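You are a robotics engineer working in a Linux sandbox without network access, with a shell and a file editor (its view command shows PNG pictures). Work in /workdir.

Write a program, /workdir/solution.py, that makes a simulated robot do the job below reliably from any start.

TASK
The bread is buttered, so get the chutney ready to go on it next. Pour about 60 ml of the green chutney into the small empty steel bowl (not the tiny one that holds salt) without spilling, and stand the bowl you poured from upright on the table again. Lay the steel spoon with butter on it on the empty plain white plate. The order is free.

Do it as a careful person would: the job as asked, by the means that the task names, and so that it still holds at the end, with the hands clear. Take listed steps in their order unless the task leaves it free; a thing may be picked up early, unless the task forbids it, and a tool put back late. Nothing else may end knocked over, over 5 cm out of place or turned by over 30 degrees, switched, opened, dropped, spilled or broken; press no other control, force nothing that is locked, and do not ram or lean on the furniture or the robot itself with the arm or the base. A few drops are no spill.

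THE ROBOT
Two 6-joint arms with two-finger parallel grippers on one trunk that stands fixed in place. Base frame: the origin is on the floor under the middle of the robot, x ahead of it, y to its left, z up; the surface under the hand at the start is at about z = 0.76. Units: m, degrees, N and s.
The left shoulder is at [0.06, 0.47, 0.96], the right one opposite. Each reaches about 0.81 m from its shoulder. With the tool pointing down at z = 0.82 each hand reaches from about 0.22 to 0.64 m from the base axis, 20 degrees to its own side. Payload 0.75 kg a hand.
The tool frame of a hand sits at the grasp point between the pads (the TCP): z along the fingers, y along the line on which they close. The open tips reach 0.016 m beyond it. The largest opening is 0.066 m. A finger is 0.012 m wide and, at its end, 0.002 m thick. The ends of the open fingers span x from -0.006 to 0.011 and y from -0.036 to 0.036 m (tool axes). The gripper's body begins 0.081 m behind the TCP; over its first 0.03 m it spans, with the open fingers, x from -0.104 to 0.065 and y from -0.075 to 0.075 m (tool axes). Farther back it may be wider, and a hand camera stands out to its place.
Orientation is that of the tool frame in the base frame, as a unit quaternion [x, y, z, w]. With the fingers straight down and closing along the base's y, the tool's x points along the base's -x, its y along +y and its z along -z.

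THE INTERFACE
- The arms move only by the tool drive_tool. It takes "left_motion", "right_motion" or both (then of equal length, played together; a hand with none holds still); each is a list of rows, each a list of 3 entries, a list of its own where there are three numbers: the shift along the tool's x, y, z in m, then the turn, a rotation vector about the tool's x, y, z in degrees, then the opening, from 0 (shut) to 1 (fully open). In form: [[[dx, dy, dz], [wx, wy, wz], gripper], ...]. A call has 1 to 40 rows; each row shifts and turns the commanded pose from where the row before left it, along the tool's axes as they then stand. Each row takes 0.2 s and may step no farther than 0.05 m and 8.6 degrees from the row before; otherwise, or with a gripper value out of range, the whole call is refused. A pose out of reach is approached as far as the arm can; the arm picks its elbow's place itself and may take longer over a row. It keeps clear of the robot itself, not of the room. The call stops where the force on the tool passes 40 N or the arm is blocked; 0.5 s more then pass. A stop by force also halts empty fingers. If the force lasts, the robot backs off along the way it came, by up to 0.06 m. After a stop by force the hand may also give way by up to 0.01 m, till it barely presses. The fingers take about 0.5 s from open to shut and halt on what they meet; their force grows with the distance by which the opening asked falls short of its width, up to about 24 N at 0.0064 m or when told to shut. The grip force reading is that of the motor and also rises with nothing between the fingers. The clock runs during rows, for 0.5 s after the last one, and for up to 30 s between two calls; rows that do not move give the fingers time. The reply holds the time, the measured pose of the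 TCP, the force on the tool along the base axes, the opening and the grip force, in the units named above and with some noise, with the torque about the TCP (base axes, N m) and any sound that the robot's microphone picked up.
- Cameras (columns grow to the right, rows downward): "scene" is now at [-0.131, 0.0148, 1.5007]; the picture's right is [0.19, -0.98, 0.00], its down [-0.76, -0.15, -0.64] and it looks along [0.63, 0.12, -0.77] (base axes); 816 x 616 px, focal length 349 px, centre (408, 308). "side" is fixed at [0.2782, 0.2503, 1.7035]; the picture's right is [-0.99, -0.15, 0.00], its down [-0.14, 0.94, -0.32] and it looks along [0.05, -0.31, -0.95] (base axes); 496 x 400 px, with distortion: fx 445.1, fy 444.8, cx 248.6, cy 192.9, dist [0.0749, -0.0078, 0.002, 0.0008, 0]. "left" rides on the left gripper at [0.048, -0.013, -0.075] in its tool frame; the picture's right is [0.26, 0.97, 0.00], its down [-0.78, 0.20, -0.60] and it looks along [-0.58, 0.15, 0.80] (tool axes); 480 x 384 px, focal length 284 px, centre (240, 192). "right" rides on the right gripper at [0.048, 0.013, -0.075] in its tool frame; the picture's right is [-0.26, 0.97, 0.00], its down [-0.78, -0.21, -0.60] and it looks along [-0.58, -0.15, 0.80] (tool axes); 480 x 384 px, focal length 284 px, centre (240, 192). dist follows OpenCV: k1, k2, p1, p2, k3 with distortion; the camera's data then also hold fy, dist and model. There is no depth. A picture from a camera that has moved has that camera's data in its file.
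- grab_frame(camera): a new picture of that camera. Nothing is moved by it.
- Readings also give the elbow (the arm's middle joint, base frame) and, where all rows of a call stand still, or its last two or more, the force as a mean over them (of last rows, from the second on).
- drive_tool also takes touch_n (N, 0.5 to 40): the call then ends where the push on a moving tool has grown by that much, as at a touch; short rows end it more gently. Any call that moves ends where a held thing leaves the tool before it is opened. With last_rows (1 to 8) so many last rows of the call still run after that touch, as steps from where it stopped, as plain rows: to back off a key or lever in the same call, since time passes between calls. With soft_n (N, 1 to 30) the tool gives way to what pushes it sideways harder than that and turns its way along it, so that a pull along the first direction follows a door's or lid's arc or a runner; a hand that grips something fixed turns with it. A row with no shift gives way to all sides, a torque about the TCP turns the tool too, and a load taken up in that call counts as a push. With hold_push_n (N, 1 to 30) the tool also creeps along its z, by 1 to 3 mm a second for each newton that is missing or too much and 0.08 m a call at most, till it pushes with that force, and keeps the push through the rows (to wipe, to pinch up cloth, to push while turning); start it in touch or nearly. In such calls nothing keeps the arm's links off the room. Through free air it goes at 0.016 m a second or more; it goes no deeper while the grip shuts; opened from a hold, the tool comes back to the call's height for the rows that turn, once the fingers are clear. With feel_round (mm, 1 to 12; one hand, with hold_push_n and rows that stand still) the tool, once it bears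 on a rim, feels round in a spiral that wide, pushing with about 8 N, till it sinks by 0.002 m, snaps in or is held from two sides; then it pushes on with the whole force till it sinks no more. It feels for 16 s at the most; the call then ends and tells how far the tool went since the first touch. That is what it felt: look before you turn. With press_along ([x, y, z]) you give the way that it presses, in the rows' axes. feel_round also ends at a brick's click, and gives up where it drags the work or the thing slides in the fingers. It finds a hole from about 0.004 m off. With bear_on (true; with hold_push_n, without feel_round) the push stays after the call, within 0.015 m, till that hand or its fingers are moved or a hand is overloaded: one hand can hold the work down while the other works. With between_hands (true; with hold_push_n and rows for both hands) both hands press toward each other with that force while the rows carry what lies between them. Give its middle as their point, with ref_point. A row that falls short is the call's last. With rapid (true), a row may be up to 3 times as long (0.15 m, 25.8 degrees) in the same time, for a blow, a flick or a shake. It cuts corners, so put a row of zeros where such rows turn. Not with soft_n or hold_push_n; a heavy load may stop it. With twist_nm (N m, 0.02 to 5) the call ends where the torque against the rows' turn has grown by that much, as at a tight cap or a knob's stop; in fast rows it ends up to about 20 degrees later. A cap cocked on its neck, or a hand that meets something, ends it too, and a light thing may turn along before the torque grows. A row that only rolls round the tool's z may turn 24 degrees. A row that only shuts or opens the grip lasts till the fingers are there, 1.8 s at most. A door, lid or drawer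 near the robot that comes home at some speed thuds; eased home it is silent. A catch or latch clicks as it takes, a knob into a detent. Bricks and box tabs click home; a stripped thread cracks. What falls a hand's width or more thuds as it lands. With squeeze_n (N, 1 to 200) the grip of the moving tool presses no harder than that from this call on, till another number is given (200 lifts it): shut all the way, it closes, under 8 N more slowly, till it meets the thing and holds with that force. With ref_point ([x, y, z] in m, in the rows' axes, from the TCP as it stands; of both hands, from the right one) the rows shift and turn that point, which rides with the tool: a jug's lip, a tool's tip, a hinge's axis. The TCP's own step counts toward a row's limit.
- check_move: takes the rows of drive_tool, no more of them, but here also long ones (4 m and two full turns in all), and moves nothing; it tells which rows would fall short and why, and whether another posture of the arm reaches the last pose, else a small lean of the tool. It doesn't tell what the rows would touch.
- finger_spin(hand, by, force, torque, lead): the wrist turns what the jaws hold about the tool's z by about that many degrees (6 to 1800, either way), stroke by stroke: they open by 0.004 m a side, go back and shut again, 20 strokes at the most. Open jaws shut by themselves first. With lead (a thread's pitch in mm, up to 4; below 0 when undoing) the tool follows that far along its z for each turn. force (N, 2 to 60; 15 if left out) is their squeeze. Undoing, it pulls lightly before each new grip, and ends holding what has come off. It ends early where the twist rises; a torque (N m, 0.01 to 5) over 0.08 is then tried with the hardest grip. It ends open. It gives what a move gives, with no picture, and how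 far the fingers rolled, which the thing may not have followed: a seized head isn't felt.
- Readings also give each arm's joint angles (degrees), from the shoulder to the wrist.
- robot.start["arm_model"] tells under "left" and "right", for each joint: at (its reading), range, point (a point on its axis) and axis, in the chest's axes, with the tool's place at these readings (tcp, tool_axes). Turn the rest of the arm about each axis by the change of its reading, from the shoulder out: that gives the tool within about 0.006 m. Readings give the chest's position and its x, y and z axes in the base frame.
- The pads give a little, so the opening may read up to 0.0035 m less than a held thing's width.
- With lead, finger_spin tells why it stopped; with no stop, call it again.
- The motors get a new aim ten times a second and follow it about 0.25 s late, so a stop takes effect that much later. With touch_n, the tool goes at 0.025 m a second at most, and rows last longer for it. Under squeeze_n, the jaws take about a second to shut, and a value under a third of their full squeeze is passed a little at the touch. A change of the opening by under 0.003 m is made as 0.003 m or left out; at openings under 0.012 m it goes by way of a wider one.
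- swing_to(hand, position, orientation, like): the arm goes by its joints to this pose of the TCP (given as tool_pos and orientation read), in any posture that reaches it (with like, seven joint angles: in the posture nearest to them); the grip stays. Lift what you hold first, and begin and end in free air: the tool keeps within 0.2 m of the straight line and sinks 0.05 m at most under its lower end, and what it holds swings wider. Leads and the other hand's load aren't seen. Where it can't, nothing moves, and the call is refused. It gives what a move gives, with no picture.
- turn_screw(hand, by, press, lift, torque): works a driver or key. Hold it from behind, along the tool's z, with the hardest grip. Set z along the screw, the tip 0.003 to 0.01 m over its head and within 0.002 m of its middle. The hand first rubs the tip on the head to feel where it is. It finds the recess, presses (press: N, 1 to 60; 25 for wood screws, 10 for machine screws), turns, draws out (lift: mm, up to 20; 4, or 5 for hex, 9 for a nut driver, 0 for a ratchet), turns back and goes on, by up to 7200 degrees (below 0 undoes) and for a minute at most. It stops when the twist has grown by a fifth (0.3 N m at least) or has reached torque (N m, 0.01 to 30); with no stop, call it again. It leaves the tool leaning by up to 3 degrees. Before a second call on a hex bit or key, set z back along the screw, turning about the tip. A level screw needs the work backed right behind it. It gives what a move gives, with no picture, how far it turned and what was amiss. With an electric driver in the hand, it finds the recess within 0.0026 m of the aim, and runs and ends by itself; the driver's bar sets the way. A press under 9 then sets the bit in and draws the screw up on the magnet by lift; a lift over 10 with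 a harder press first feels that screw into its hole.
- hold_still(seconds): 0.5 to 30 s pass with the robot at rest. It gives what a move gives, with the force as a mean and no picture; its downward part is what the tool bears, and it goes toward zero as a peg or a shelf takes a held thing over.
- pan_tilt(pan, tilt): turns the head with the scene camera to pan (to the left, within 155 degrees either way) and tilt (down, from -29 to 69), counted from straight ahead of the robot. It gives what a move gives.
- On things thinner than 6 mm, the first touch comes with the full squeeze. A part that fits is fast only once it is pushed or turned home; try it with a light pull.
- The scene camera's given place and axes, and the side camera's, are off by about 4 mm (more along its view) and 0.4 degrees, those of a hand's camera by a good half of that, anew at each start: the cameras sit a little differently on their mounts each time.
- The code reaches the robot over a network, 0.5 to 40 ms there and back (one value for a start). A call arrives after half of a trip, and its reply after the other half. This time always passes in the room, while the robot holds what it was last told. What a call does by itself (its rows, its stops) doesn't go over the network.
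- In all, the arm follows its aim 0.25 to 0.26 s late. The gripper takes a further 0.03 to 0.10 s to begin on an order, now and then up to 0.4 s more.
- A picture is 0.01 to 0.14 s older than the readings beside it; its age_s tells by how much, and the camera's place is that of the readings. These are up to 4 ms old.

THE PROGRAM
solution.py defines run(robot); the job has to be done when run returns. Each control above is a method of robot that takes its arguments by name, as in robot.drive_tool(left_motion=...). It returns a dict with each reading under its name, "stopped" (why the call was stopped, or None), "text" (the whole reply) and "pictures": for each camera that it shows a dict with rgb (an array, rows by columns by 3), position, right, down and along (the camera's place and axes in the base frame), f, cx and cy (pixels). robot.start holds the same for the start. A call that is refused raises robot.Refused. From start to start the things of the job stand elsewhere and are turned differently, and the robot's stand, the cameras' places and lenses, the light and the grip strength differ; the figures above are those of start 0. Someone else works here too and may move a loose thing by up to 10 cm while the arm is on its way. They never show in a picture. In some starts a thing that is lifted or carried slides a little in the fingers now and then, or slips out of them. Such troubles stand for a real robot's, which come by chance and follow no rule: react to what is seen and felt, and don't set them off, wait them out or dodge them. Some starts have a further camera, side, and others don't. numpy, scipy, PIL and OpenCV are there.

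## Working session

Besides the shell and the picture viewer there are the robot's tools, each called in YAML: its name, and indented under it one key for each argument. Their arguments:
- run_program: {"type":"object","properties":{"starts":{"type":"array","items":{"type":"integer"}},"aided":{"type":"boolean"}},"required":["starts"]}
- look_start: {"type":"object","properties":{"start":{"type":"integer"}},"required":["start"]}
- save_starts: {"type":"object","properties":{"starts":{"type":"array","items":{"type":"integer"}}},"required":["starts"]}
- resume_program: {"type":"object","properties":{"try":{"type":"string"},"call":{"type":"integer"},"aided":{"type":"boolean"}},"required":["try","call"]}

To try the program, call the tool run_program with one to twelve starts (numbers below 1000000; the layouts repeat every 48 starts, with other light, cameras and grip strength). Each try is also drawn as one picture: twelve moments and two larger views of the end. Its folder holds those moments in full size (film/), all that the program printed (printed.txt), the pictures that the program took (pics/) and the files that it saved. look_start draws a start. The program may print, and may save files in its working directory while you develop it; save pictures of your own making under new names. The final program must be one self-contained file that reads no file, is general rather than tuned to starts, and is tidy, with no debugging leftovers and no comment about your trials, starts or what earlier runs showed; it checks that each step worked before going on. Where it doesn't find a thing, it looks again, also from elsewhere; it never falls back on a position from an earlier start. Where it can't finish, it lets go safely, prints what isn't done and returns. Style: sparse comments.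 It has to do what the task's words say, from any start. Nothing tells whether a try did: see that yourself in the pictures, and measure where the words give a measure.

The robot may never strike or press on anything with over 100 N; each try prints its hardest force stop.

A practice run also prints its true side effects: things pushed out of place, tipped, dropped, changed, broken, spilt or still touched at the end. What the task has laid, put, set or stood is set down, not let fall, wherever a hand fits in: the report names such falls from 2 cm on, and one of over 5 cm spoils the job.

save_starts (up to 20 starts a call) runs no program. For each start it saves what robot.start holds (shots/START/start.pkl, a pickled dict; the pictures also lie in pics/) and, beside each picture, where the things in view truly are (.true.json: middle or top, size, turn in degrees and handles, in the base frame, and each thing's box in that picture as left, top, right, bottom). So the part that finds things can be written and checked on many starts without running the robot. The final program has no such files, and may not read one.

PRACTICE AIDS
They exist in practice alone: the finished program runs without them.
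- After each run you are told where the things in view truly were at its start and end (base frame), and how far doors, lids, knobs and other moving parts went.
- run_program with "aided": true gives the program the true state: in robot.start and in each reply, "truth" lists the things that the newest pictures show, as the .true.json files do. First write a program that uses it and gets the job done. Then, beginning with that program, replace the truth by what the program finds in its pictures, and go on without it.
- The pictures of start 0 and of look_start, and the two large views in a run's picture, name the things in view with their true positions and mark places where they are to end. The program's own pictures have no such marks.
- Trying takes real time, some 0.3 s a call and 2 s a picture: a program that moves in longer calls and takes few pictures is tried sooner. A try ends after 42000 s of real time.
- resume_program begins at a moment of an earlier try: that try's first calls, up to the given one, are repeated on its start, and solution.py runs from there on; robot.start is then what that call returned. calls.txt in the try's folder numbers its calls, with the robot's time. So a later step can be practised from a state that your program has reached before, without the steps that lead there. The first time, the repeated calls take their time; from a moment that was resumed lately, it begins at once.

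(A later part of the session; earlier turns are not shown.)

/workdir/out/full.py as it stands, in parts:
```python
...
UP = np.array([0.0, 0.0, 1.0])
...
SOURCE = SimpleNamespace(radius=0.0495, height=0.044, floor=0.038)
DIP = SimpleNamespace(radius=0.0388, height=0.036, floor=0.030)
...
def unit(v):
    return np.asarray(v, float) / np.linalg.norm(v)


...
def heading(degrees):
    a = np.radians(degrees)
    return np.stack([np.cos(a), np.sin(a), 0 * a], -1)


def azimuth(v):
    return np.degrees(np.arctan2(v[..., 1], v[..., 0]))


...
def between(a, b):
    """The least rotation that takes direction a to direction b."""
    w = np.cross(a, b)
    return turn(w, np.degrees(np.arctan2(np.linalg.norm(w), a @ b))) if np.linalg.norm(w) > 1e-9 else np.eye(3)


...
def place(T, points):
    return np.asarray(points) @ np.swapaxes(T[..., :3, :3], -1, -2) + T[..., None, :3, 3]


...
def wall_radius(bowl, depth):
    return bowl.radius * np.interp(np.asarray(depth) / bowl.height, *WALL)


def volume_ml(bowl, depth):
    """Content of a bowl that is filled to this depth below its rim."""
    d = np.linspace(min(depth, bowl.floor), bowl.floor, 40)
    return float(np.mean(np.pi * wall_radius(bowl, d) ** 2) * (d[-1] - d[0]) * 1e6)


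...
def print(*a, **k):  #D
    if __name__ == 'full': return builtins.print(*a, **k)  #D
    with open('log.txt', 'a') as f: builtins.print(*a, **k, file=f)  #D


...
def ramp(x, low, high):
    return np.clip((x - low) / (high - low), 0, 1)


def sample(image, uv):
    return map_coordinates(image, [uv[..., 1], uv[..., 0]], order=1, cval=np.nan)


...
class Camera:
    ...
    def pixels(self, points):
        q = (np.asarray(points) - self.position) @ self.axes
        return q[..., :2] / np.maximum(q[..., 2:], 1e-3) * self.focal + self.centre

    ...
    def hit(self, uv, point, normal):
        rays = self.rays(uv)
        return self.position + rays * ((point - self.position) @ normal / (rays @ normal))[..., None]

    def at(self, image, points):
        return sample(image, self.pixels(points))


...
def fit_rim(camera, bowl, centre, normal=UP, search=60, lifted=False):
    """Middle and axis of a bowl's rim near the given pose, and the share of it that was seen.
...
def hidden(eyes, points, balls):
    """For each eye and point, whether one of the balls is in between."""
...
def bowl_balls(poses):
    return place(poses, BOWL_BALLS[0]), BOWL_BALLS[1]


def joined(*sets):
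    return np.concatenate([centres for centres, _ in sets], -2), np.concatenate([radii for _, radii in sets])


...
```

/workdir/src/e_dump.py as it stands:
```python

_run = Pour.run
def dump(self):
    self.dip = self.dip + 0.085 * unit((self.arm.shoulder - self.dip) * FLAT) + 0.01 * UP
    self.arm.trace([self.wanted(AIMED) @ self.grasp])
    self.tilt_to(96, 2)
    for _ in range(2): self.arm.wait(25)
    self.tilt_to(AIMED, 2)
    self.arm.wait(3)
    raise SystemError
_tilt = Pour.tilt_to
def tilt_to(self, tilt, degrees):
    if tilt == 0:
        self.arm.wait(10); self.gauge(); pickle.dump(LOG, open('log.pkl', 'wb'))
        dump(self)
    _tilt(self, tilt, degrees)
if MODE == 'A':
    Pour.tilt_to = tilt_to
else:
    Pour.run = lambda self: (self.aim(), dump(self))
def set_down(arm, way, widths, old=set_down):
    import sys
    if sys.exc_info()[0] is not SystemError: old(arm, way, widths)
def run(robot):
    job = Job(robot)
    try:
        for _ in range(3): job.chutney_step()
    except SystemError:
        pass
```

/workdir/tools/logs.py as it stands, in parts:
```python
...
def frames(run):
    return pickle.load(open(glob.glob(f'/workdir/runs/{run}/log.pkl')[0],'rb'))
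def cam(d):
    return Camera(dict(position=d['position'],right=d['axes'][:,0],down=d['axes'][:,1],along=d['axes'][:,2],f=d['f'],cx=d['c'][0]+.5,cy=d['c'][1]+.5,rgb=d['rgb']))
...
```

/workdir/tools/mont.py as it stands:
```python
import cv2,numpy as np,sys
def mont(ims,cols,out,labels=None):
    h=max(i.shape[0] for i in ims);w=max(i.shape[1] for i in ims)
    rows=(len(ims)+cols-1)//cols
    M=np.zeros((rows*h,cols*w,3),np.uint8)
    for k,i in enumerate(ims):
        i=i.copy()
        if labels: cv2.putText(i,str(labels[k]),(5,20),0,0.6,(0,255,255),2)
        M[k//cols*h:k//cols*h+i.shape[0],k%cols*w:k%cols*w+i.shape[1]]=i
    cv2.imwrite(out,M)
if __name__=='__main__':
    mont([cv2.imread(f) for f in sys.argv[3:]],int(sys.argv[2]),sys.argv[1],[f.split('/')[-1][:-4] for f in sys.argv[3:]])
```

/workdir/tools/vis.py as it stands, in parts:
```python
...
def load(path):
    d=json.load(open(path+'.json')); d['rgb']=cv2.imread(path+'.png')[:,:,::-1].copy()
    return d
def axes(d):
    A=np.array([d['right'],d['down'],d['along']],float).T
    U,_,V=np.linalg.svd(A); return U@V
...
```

run_program:
  starts: [26,0]
  aided: true

```text
start 26: the program ran to its end; ended at 119 s after 29 calls; force stops 0; side effects: spilled 69 ml or g; chutney bowl is still touched; something was spilt; picture: runs/023_start26/film.png
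truly, at the start (base frame, m): steel bowl of green chutney middle [0.461, -0.076, 0.782], turned 86.0 degrees; small steel dip bowl middle [0.559, 0.059, 0.778], turned -116.0 degrees; plank table top [0.47, -0.05, 0.76], turned -90.0 degrees; steel butter spoon middle [0.303, -0.181, 0.766], turned 77.0 degrees; side plate middle [0.36, 0.215, 0.77], turned -90.0 degrees; butter-smeared bread slice middle [0.312, 0.017, 0.786]; bread slice middle [0.298, 0.012, 0.773]; speckled side plate middle [0.296, 0.009, 0.769], turned -90.0 degrees; tomato slice middle [0.358, 0.393, 0.774], turned -15.0 degrees; tomato slice middle [0.364, 0.402, 0.767], turned -7.0 degrees; tomato slice middle [0.295, 0.41, 0.767], turned 33.0 degrees; tomato ketchup bottle flip lid middle [0.675, -0.3, 0.96], turned to -0.0 degrees (shut 0.0, open 150.0); steel plate of salad slices middle [0.34, 0.455, 0.769], turned -90.0 degrees; tomato slice middle [0.325, 0.463, 0.768], turned 171.0 degrees; tomato ketchup bottle middle [0.675, -0.3, 0.858], turned -98.0 degrees; tiny steel salt bowl middle [0.652, -0.205, 0.774], turned -90.0 degrees
truly, at the end (base frame, m): steel bowl of green chutney middle [0.533, 0.139, 0.87], turned 80.0 degrees; small steel dip bowl middle [0.559, 0.059, 0.778], turned -116.0 degrees; plank table top [0.47, -0.05, 0.76], turned -90.0 degrees; steel butter spoon middle [0.303, -0.181, 0.766], turned 77.0 degrees; side plate middle [0.36, 0.215, 0.77], turned -90.0 degrees; tomato ketchup bottle flip lid middle [0.675, -0.3, 0.96], turned to -0.0 degrees (shut 0.0, open 150.0); tiny steel salt bowl middle [0.652, -0.205, 0.774], turned -90.0 degrees; tomato ketchup bottle middle [0.675, -0.3, 0.858], turned -98.0 degrees; block of soft butter middle [0.635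, 0.311, 0.777]; steel butter dish middle [0.635, 0.31, 0.767], turned -90.0 degrees; butter-smeared bread slice middle [0.312, 0.017, 0.786]; bread slice middle [0.298, 0.012, 0.773]; tomato slice middle [0.358, 0.393, 0.774], turned -15.0 degrees; tomato slice middle [0.364, 0.402, 0.767], turned -7.0 degrees; speckled side plate middle [0.296, 0.009, 0.769], turned -90.0 degrees; dial middle [0.69, -0.43, 0.808], turned to 0.0 degrees (shut 0.0, open 355.0)
truly, parts that move: tomato ketchup bottle flip lid turns from 0 (shut) to 150 (open) degrees: -0 at the start, -0 to -0 on the way, -0 at the end; lunch box lid turns from 0 (shut) to 105 (open) degrees: -0 at the start, -0 to -0 on the way, -0 at the end; sandwich press lid turns from 0 (shut) to 100 (open) degrees: -0 at the start, -0 to -0 on the way, -0 at the end; dial turns from 0 (shut) to 355 (open) degrees: 0 at the start, 0 to 0 on the way, 0 at the end

start 0: the program ran to its end; ended at 115 s after 28 calls; force stops 0; side effects: spilled 85 ml or g; chutney bowl is still touched; something was spilt; picture: runs/023_start0/film.png
truly, at the start (base frame, m): steel bowl of green chutney middle [0.489, -0.192, 0.782], turned -155.0 degrees; small steel dip bowl middle [0.553, 0.001, 0.778], turned -32.0 degrees; plank table top [0.47, -0.1, 0.76], turned -90.0 degrees; steel butter spoon middle [0.303, -0.231, 0.766], turned 77.0 degrees; side plate middle [0.36, 0.165, 0.77], turned -90.0 degrees; butter-smeared bread slice middle [0.312, -0.033, 0.786]; bread slice middle [0.298, -0.038, 0.773]; speckled side plate middle [0.296, -0.041, 0.769], turned -90.0 degrees; tomato slice middle [0.358, 0.343, 0.774], turned -15.0 degrees; tomato slice middle [0.364, 0.352, 0.767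], turned -7.0 degrees; tomato slice middle [0.295, 0.36, 0.767], turned 33.0 degrees; block of soft butter middle [0.635, 0.261, 0.777]; steel plate of salad slices middle [0.34, 0.405, 0.769], turned -90.0 degrees; tomato slice middle [0.325, 0.413, 0.768], turned 171.0 degrees; steel butter dish middle [0.635, 0.26, 0.767], turned -90.0 degrees; cucumber slice middle [0.399, 0.428, 0.766], turned 156.0 degrees
truly, at the end (base frame, m): steel bowl of green chutney middle [0.532, -0.085, 0.867], turned -152.0 degrees; small steel dip bowl middle [0.553, 0.001, 0.778], turned -32.0 degrees; plank table top [0.47, -0.1, 0.76], turned -90.0 degrees; steel butter spoon middle [0.303, -0.231, 0.766], turned 77.0 degrees; side plate middle [0.36, 0.165, 0.77], turned -90.0 degrees; block of soft butter middle [0.635, 0.261, 0.777]; steel butter dish middle [0.635, 0.26, 0.767], turned -90.0 degrees; tiny steel salt bowl middle [0.652, -0.255, 0.774], turned -90.0 degrees; tomato ketchup bottle flip lid middle [0.675, -0.35, 0.96], turned to -0.0 degrees (shut 0.0, open 150.0); butter-smeared bread slice middle [0.312, -0.033, 0.786]; tomato ketchup bottle middle [0.675, -0.35, 0.858], turned -98.0 degrees; tomato slice middle [0.358, 0.343, 0.774], turned -15.0 degrees; bread slice middle [0.298, -0.038, 0.773]; tomato slice middle [0.364, 0.352, 0.767], turned -7.0 degrees; speckled side plate middle [0.296, -0.041, 0.769], turned -90.0 degrees; cucumber slice middle [0.399, 0.428, 0.766], turned 156.0 degrees
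truly, parts that move: lunch box lid turns from 0 (shut) to 105 (open) degrees: -0 at the start, -0 to -0 on the way, -0 at the end; sandwich press lid turns from 0 (shut) to 100 (open) degrees: -0 at the start, -0 to -0 on the way, -0 at the end; tomato ketchup bottle flip lid turns from 0 (shut) to 150 (open) degrees: -0 at the start, -0 to -0 on the way, -0 at the end; dial turns from 0 (shut) to 355 (open) degrees: 0 at the start, 0 to 0 on the way, 0 at the end
```

```bash
cd /workdir
cd tools; cat unwrap.py; python unwrap.py 022_start26:22,23,32,33,34,36,37,39 022_start0:15,17,18,19 021_start1:29,32,33,34 021_start28:19,20 021_start14:22,26
```

```text
from logs import *
import os
def unwrap(c,ce,span=90):
    angles=np.linspace(-span,span,150); depths=np.arange(-0.004,0.034,0.0002)
    wall=ce+np.where(depths<0,DIP.radius*.95-depths,wall_radius(DIP,depths))[:,None,None]*heading(azimuth(ce-c.position)-angles)-depths.clip(0)[:,None,None]*UP
    im=np.stack([c.at(c.rgb[...,k],wall) for k in (2,1,0)],-1); im=np.nan_to_num(im).clip(0,255).astype(np.uint8)
    im=cv2.resize(im,None,fx=2,fy=1.5)
    for d in (0,5,10,15,20,25,30):
        y=int((d+4)*7.5); cv2.putText(im,f'{d}:{volume_ml(DIP,d/1000):.0f}',(0,y+4),0,.35,(255,255,255))
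        for x in range(45,300,25): cv2.circle(im,(x,y),1,(0,0,255),-1)
    return im
def gauge(d):
    H=d['held']; tongue=place(H,[[SOURCE.radius,y,0] for y in (-.012,0,.012)])-.004*UP
    return poured_ml(cam(d),d['dip'],joined(bowl_balls(H),(tongue,np.full(3,.008))))
if __name__=='__main__':
    ims=[];names=[]
    for a in sys.argv[1:]:
        run,idx=a.split(':'); L=frames(run)
        for i in map(int,idx.split(',')):
            im=unwrap(cam(L[i]),L[i]['dip']); LINE[:]=[[],[],0]; v=gauge(L[i])
            for an,de in zip(*LINE[:2]): cv2.circle(im,(int(150-an/90*150),int((de*1e3+4)*7.5)),1,(0,255,255),-1)
            ims.append(im); names.append(f"{run[4:]} {i} {-1 if v is None else v:.0f} s{LINE[2]:.2f}")
    mont(ims,6,'/workdir/out/a.png',names)
```

View /workdir/out/a.png

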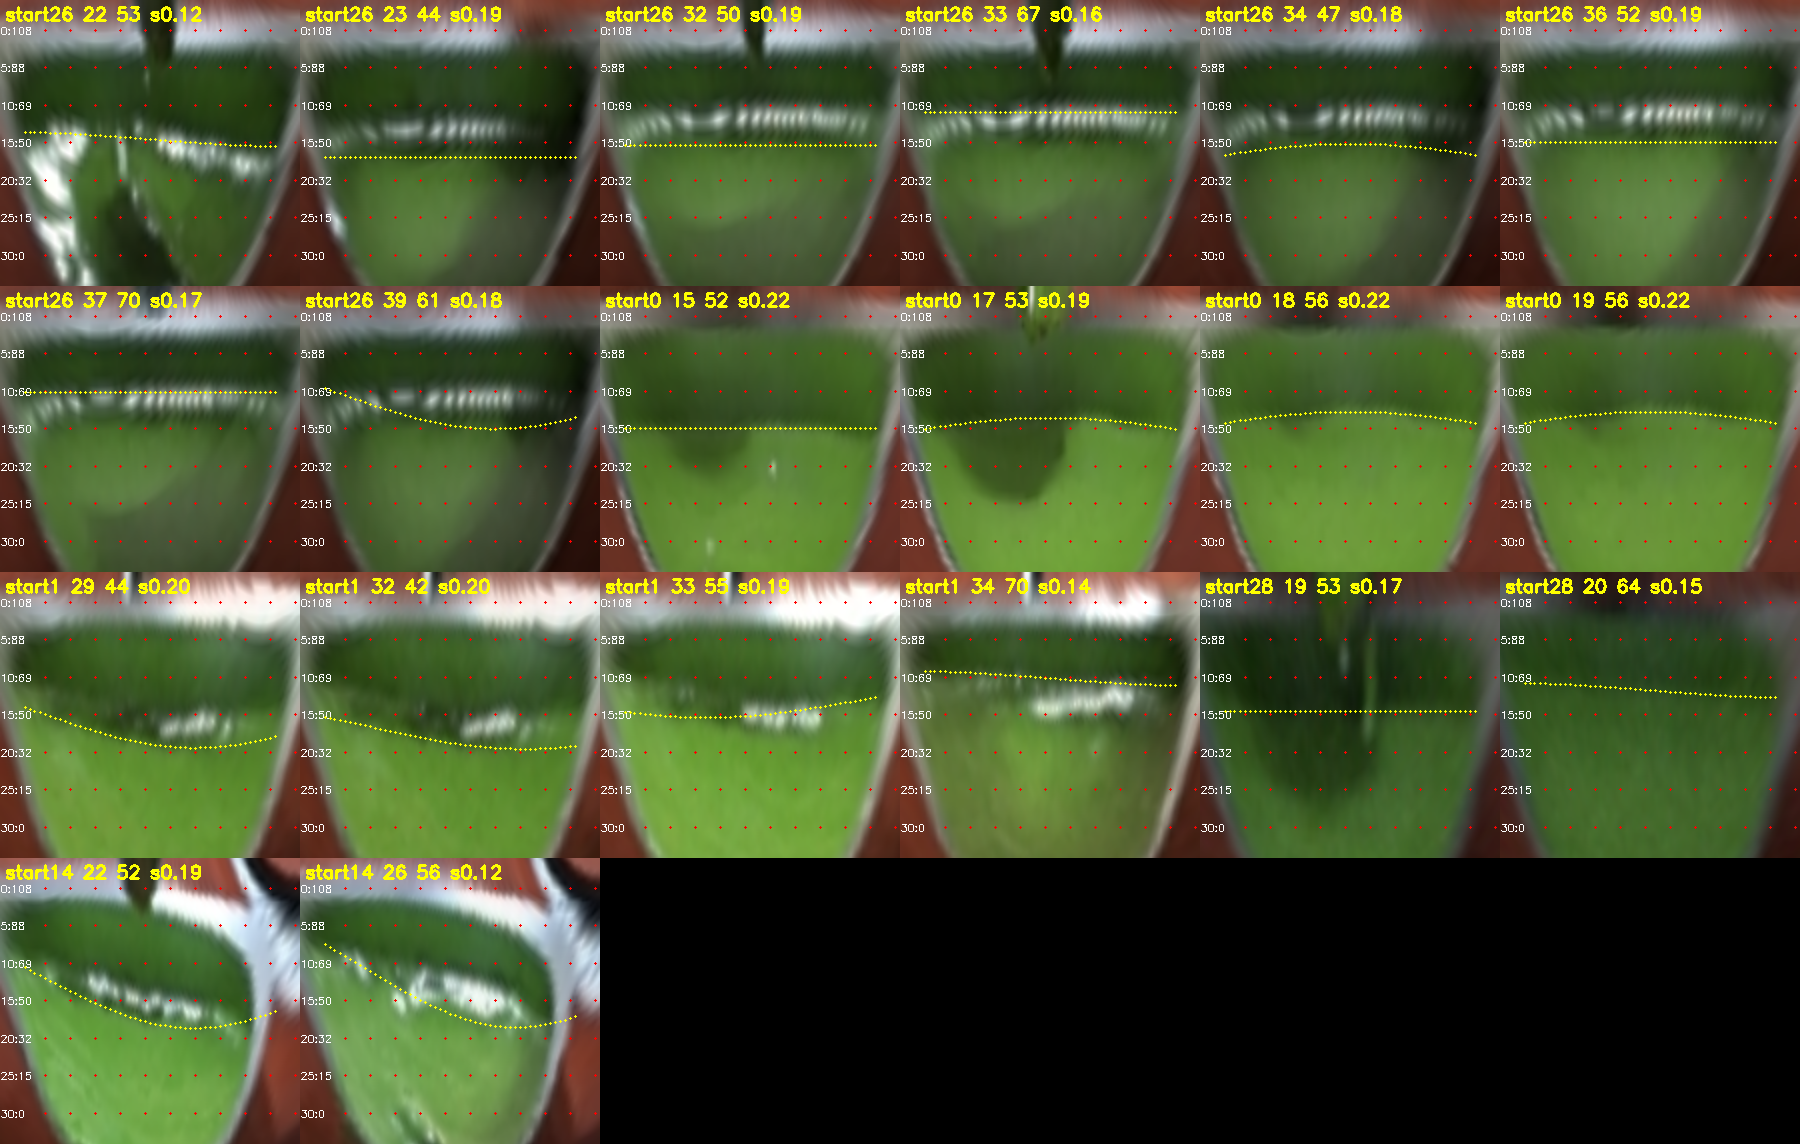

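```bash
cd /workdir/tools && cat > t_two.py <<'E'
from logs import *
from scipy.ndimage import maximum_filter1d
def two(camera, rim, in_the_way):
    angles = np.linspace(-75, 75, 51)
    depths = np.arange(0.003, DIP.floor + 0.004, 0.0004)
    wall = (rim + wall_radius(DIP, depths)[:, None, None] * heading(azimuth(rim - camera.position) + angles) - depths[:, None, None] * UP)
    seen = np.linalg.norm(camera.hit(camera.pixels(wall), rim, UP) - rim, axis=-1) < 0.9 * DIP.radius
    seen &= ~hidden(camera.position[None], wall.reshape(-1, 3), in_the_way).reshape(seen.shape)
    green = ramp(np.nan_to_num(camera.at(camera.green, wall)), 0.06, 0.16)
    if (green * seen).sum() < 0.1 * seen.sum():
        return [0,0,0,0]
    g, b = (np.nan_to_num(camera.at(camera.rgb[..., k], wall)) for k in (1, 2))
    depth, aside, ahead = np.reshape(np.meshgrid(depths[3:-3], np.linspace(-0.009, 0.009, 19), np.linspace(-0.012, 0.006, 10)), (3, -1, 1))
    lines = depth + aside * np.sin(np.radians(angles)) + ahead * (np.cos(np.radians(angles)) - 0.5)
    cells = np.stack(np.broadcast_arrays(np.arange(len(angles)), (lines - depths[3]) / 0.0004), -1)
    out=[]
    near_green = maximum_filter1d(green, 15, 0, origin=-7)
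    for glow, ok in ((maximum_filter1d(np.log(g+10)*(depths>.0045)[:,None]+(depths<=.0045)[:,None]*np.log(g[4]+10), 13, 0, origin=6), near_green), (np.log((g-0.9*b).clip(0)+10), green)):
        step = np.clip(glow[6:] - glow[:-6], 0, 0.3) * ok[6:] * seen[6:] * seen[:-6]
        step = cv2.GaussianBlur(step, (1, 0), 0, sigmaY=1.2)
        strength = np.nan_to_num(sample(step, cells)).mean(1) * (1 - PEN * np.hypot(aside, ahead)[:, 0])
        best = strength.argmax(); out+=[volume_ml(DIP,depth[best,0]),strength[best]]
    return out
PEN=18
for run in sys.argv[1:]:
    rows=[]
    for d in frames(run):
        H=d['held']; tongue=place(H,[[SOURCE.radius,y,0] for y in (-.012,0,.012)])-.004*UP
        c=cam(d); D=d['dip'] if run!='021_start14' else fit_rim(c,DIP,d['dip'])[0]
        o=two(c,D,joined(bowl_balls(H),(tongue,np.full(3,.008))))
        if o[1]>0: rows.append([d['tilt']]+o)
    rows=np.array(rows)[:34]
    print(run,'strength',rows[2:,[2,4]].min(0).round(2))
    for k,n in ((0,'t'),(1,'A'),(3,'B')): print(' ',n,' '.join(f'{v:2.0f}' for v in rows[:,k]))
E
python t_two.py 022_start26 022_start0 021_start1 021_start26 021_start28 021_start14 020_start0 020_start7 020_start1 017_start6
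```

```text
022_start26 strength [0.13 0.19]
  t 59 62 65 65 68 71 74 74 76 77 79 80 81 33 75 77 78 80 81 83 84 86 87 88 33 82 33 76 33 33
  A  0 16 17 20 19 36 39 45 45 45 45 45 51 59 60 60 60 60 60 60 60 60 65 65 65 68 68 68 68 68
  B  0 90 90 90 90 90 90 90 90 90 90 90 90 90 45 47 47 47 45 47 47 45 51 50 90 53 90 53 90 90
022_start0 strength [0.15 0.16]
  t 53 56 56 57 59 62 64 65 65 67 33 33
  A  1 19 25 27 25 27 41 48 51 50 53 53
  B  4 19 24 27 27 27 41 48 51 51 56 54
021_start1 strength [0.19 0.22]
  t 59 62 65 68 71 74 77 80 80 81 83 84 86 88 90 91 92 94 95 97 98 98 100 101 33
  A  0  0  3  9 17 20 20 23 35 35 34 34 32 42 41 42 42 42 42 47 47 47 48 53 66
  B  0  0  3  7 16 20 20 31 36 36 36 36 36 36 39 41 42 41 41 45 44 44 44 53 90
021_start26 strength [0.13 0.18]
  t 59 62 65 68 68 69 71 73 74 75 77 78 80 82 84 84 33 78 79 81 82 33 76 78 79 81 82 84 85 87 88 90 91 93
  A  1  6 20 27 35 34 35 35 42 44 44 45 45 45 56 57 62 63 62 63 63 62 63 63 63 63 63 63 63 63 65 63 65 69
  B  0 90 90 90 90 90 90 90 90 90 90 90 90 90 90 90 90 47 50 47 48 90 50 50 50 48 50 47 48 48 48 51 48 53
021_start28 strength [0.14 0.15]
  t 50 53 56 59 62 65 65 66 67 69 70 72 73 33
  A  0  2 12 13 11 29 39 41 41 41 42 45 50 60
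  B  0  3  9  9  7 29 39 90 90 90 42 90 90 90
021_start14 strength [0.17 0.18]
  t 53 56 59 62 65 68 68 69 69 71 72 74 76 76 77 79 80 82 33
  A  0  0 12 16 16 23 32 35 36 38 36 36 48 57 59 59 57 60 65
  B 90  0 11 13 13 24 32 36 38 38 38 38 44 47 47 50 50 50 54
020_start0 strength [0.13 0.15]
  t 58 61 61 62 63 63 64 65 66 67 68 69 70 71 72 73 74 75 33
  A  9 27 36 41 44 47 47 47 47 47 47 47 47 47 47 47 47 56 56
  B  7 25 38 39 42 47 47 47 47 47 47 47 47 47 47 47 47 90 57
020_start7 strength [0.14 0.17]
  t 52 55 55 56 57 58 59 60 61 62 63 64 33
  A 10 27 34 31 31 31 31 31 42 48 48 48 50
  B 17 90 38 42 90 90 90 34 47 51 51 50 51
020_start1 strength [0.13 0.19]
  t 58 61 64 67 70 73 76 79 82 82 83 85 87 33  0 25 33 33 37 39 40 42 44 45 47 48 50 52 53 55 57 58 60 62
  A  0  2  5 12 13 19 23 23 31 32 31 34 34 28 36 36 36 36 36 38 38 38 36 38 38 36 36 36 36 39 39 39 36 39
  B 91  0  4 11 11 20 23 23 31 32 32 35 34 42 39 83 39 41 42 41 41 41 83 44 41 42 41 41 41 41 44 44 44 44
017_start6 strength [0.16 0.17]
  t 67 70 73 73 75 77 80 80 81 82 83 84 85 86 87 87 38
  A  3  6 20 20 23 23 34 39 39 39 39 39 39 39 45 50 53
  B  0 15 23 25 25 25 36 41 41 41 39 41 39 39 48 51 54
```

```bash
cd /workdir/tools && cat > t_x.py <<'E'
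from logs import *
import json
from PIL import Image
j=json.load(open('/workdir/runs/022_start28/pics/009_left.json')); j['rgb']=np.array(Image.open('/workdir/runs/022_start28/pics/009_left.png').convert('RGB'))
c=Camera(j); print(c.position,c.axes[:,2]); e=np.array([.586,.034,.796]); D,n,s=fit_rim(c,DIP,e); print(D,n,s,unit(D-c.position),unit(e-c.position),np.linalg.norm(D-c.position),np.linalg.norm(e-c.position))
print(np.degrees(np.arccos(unit(D-c.position)@unit(e-c.position))), c.pixels(D), c.pixels(e), c.position+between(n,UP)@(D-c.position))
E
python t_x.py; grep -h "bowl \(left\|right\) 0.0388" ../runs/02[012]*/log.txt | cut -c1-130
```

```text
[0.5822 0.2789 0.9574] [-0.0084 -0.9135 -0.4068]
[0.5506 0.0251 0.7517] [-0.0268 -0.1123  0.9933] 0.9101097819702272 [-0.0964 -0.7733 -0.6267] [ 0.013  -0.8349 -0.5502] 0.3282103319132954 0.29332645635878124
8.429173900563038 [172.1588 235.61  ] [192.4997 197.1854] [0.5455 0.0037 0.7824]
bowl left 0.0388 [0.5595 0.0064 0.7999] [0.0066 0.0284 0.9996] 0.99 expected [0.548 0.004 0.796]
bowl left 0.0388 [0.5615 0.0096 0.7973] [-0.0051  0.0045  1.    ] 1.0 expected [0.548 0.004 0.796]
bowl right 0.0388 [0.6149 0.0267 0.8194] [ 0.0345 -0.0877  0.9956] 0.92 expected [0.6   0.028 0.796]
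bowl right 0.0388 [0.6203 0.016  0.8133] [-0.0021 -0.0023  1.    ] 0.89 expected [0.6   0.028 0.796]
bowl right 0.0388 [0.6152 0.0262 0.8192] [ 0.0245 -0.0859  0.996 ] 0.96 expected [0.6   0.028 0.796]
bowl right 0.0388 [0.6192 0.0165 0.8124] [ 0.0019 -0.0104  0.9999] 0.92 expected [0.6   0.028 0.796]
bowl right 0.0388 [0.6157 0.0274 0.8191] [ 0.0251 -0.0942  0.9952] 0.95 expected [0.6   0.028 0.796]
bowl right 0.0388 [0.6199 0.0166 0.8104] [-0.0001 -0.0028  1.    ] 0.9 expected [0.6   0.028 0.796]
bowl right 0.0388 [0.6162 0.0272 0.8195] [ 0.0244 -0.0917  0.9955] 0.91 expected [0.6   0.028 0.796]
bowl right 0.0388 [0.6196 0.0163 0.811 ] [ 0.0057 -0.0079  1.    ] 0.88 expected [0.6   0.028 0.796]
bowl right 0.0388 [0.6114 0.0293 0.8147] [ 0.0357 -0.09    0.9953] 0.9 expected [0.598 0.028 0.796]
bowl right 0.0388 [0.6175 0.0182 0.8073] [-0.0004 -0.006   1.    ] 0.91 expected [0.598 0.028 0.796]
bowl right 0.0388 [0.5852 0.0295 0.8072] [ 0.0316 -0.057   0.9979] 0.93 expected [0.56  0.06  0.796]
bowl right 0.0388 [0.5855 0.0299 0.8071] [ 0.0304 -0.0589  0.9978] 0.92 expected [0.56  0.06  0.796]
bowl right 0.0388 [0.5861 0.03   0.8068] [ 0.0323 -0.0598  0.9977] 0.93 expected [0.56  0.06  0.796]
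bowl right 0.0388 [0.5861 0.0301 0.8069] [ 0.0311 -0.0588  0.9978] 0.93 expected [0.56  0.06  0.796]
bowl right 0.0388 [0.5853 0.0302 0.8067] [ 0.0339 -0.0595  0.9977] 0.91 expected [0.56  0.06  0.796]
bowl right 0.0388 [0.5855 0.0303 0.8067] [ 0.0312 -0.0616  0.9976] 0.89 expected [0.56  0.06  0.796]
bowl right 0.0388 [0.5856 0.0294 0.8075] [ 0.0289 -0.0569  0.998 ] 0.93 expected [0.56  0.06  0.796]
bowl right 0.0388 [0.5856 0.0294 0.8076] [ 0.0273 -0.0575  0.998 ] 0.94 expected [0.56  0.06  0.796]
bowl right 0.0388 [0.586  0.03   0.8072] [ 0.0333 -0.0581  0.9978] 0.93 expected [0.56  0.06  0.796]
bowl right 0.0388 [0.5861 0.0299 0.8073] [ 0.0303 -0.0564  0.998 ] 0.93 expected [0.56  0.06  0.796]
bowl right 0.0388 [0.5856 0.03   0.8073] [ 0.0329 -0.0573  0.9978] 0.92 expected [0.56  0.06  0.796]
bowl right 0.0388 [0.5853 0.0296 0.8076] [ 0.0298 -0.054   0.9981] 0.92 expected [0.56  0.06  0.796]
bowl left 0.0388 [ 0.5934 -0.1275  0.8165] [-0.0483  0.0852  0.9952] 0.97 expected [ 0.558 -0.134  0.796]
bowl left 0.0388 [ 0.5933 -0.1272  0.8168] [-0.047   0.0813  0.9956] 0.97 expected [ 0.558 -0.134  0.796]
bowl left 0.0388 [ 0.5875 -0.1228  0.8065] [-0.034   0.0427  0.9985] 0.87 expected [ 0.558 -0.136  0.796]
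bowl left 0.0388 [ 0.5849 -0.1178  0.7995] [-0.0021  0.0061  1.    ] 0.9 expected [ 0.558 -0.136  0.796]
bowl left 0.0388 [ 0.5832 -0.1344  0.8158] [-0.0283  0.0905  0.9955] 0.98 expected [ 0.556 -0.136  0.796]
bowl left 0.0388 [ 0.5824 -0.1226  0.8022] [-0.0083  0.0057  0.9999] 0.97 expected [ 0.556 -0.136  0.796]
bowl right 0.0388 [0.6372 0.0106 0.8143] [ 0.0081 -0.0756  0.9971] 0.93 expected [0.6   0.028 0.796]
bowl right 0.0388 [0.6383 0.0042 0.8052] [-0.0089 -0.0027  1.    ] 0.97 expected [0.6   0.028 0.796]
bowl right 0.0388 [0.6104 0.1018 0.7778] [-0.0087  0.0425  0.9991] 0.86 expected [0.608 0.094 0.796]
bowl right 0.0388 [0.6126 0.0885 0.7983] [-0.0189  0.049   0.9986] 0.71 expected [0.608 0.094 0.796]
bowl right 0.0388 [0.5857 0.0459 0.8138] [ 0.0323 -0.0793  0.9963] 1.0 expected [0.56  0.06  0.796]
bowl right 0.0388 [0.5932 0.0375 0.8027] [0.0036 0.0013 1.    ] 1.0 expected [0.56  0.06  0.796]
bowl left 0.0388 [0.5631 0.0357 0.7535] [-0.0524 -0.1102  0.9925] 0.78 expected [0.586 0.034 0.796]
bowl left 0.0388 [0.5528 0.0139 0.7754] [0.0003 0.0016 1.    ] 1.0 expected [0.586 0.034 0.796]
bowl left 0.0388 [0.559  0.0022 0.8013] [0.0032 0.0343 0.9994] 0.96 expected [0.548 0.004 0.796]
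bowl left 0.0388 [0.5597 0.0071 0.7961] [-0.0025 -0.0011  1.    ] 0.97 expected [0.548 0.004 0.796]
bowl right 0.0388 [0.5864 0.0457 0.8147] [ 0.0317 -0.0755  0.9966] 0.97 expected [0.56  0.06  0.796]
bowl right 0.0388 [0.5927 0.0384 0.8031] [ 0.0009 -0.0049  1.    ] 0.98 expected [0.56  0.06  0.796]
bowl left 0.0388 [0.5506 0.0251 0.7517] [-0.0268 -0.1123  0.9933] 0.91 expected [0.586 0.034 0.796]
bowl left 0.0388 [0.5505 0.025  0.7519] [-0.0221 -0.1138  0.9933] 0.91 expected [0.586 0.034 0.796]
```

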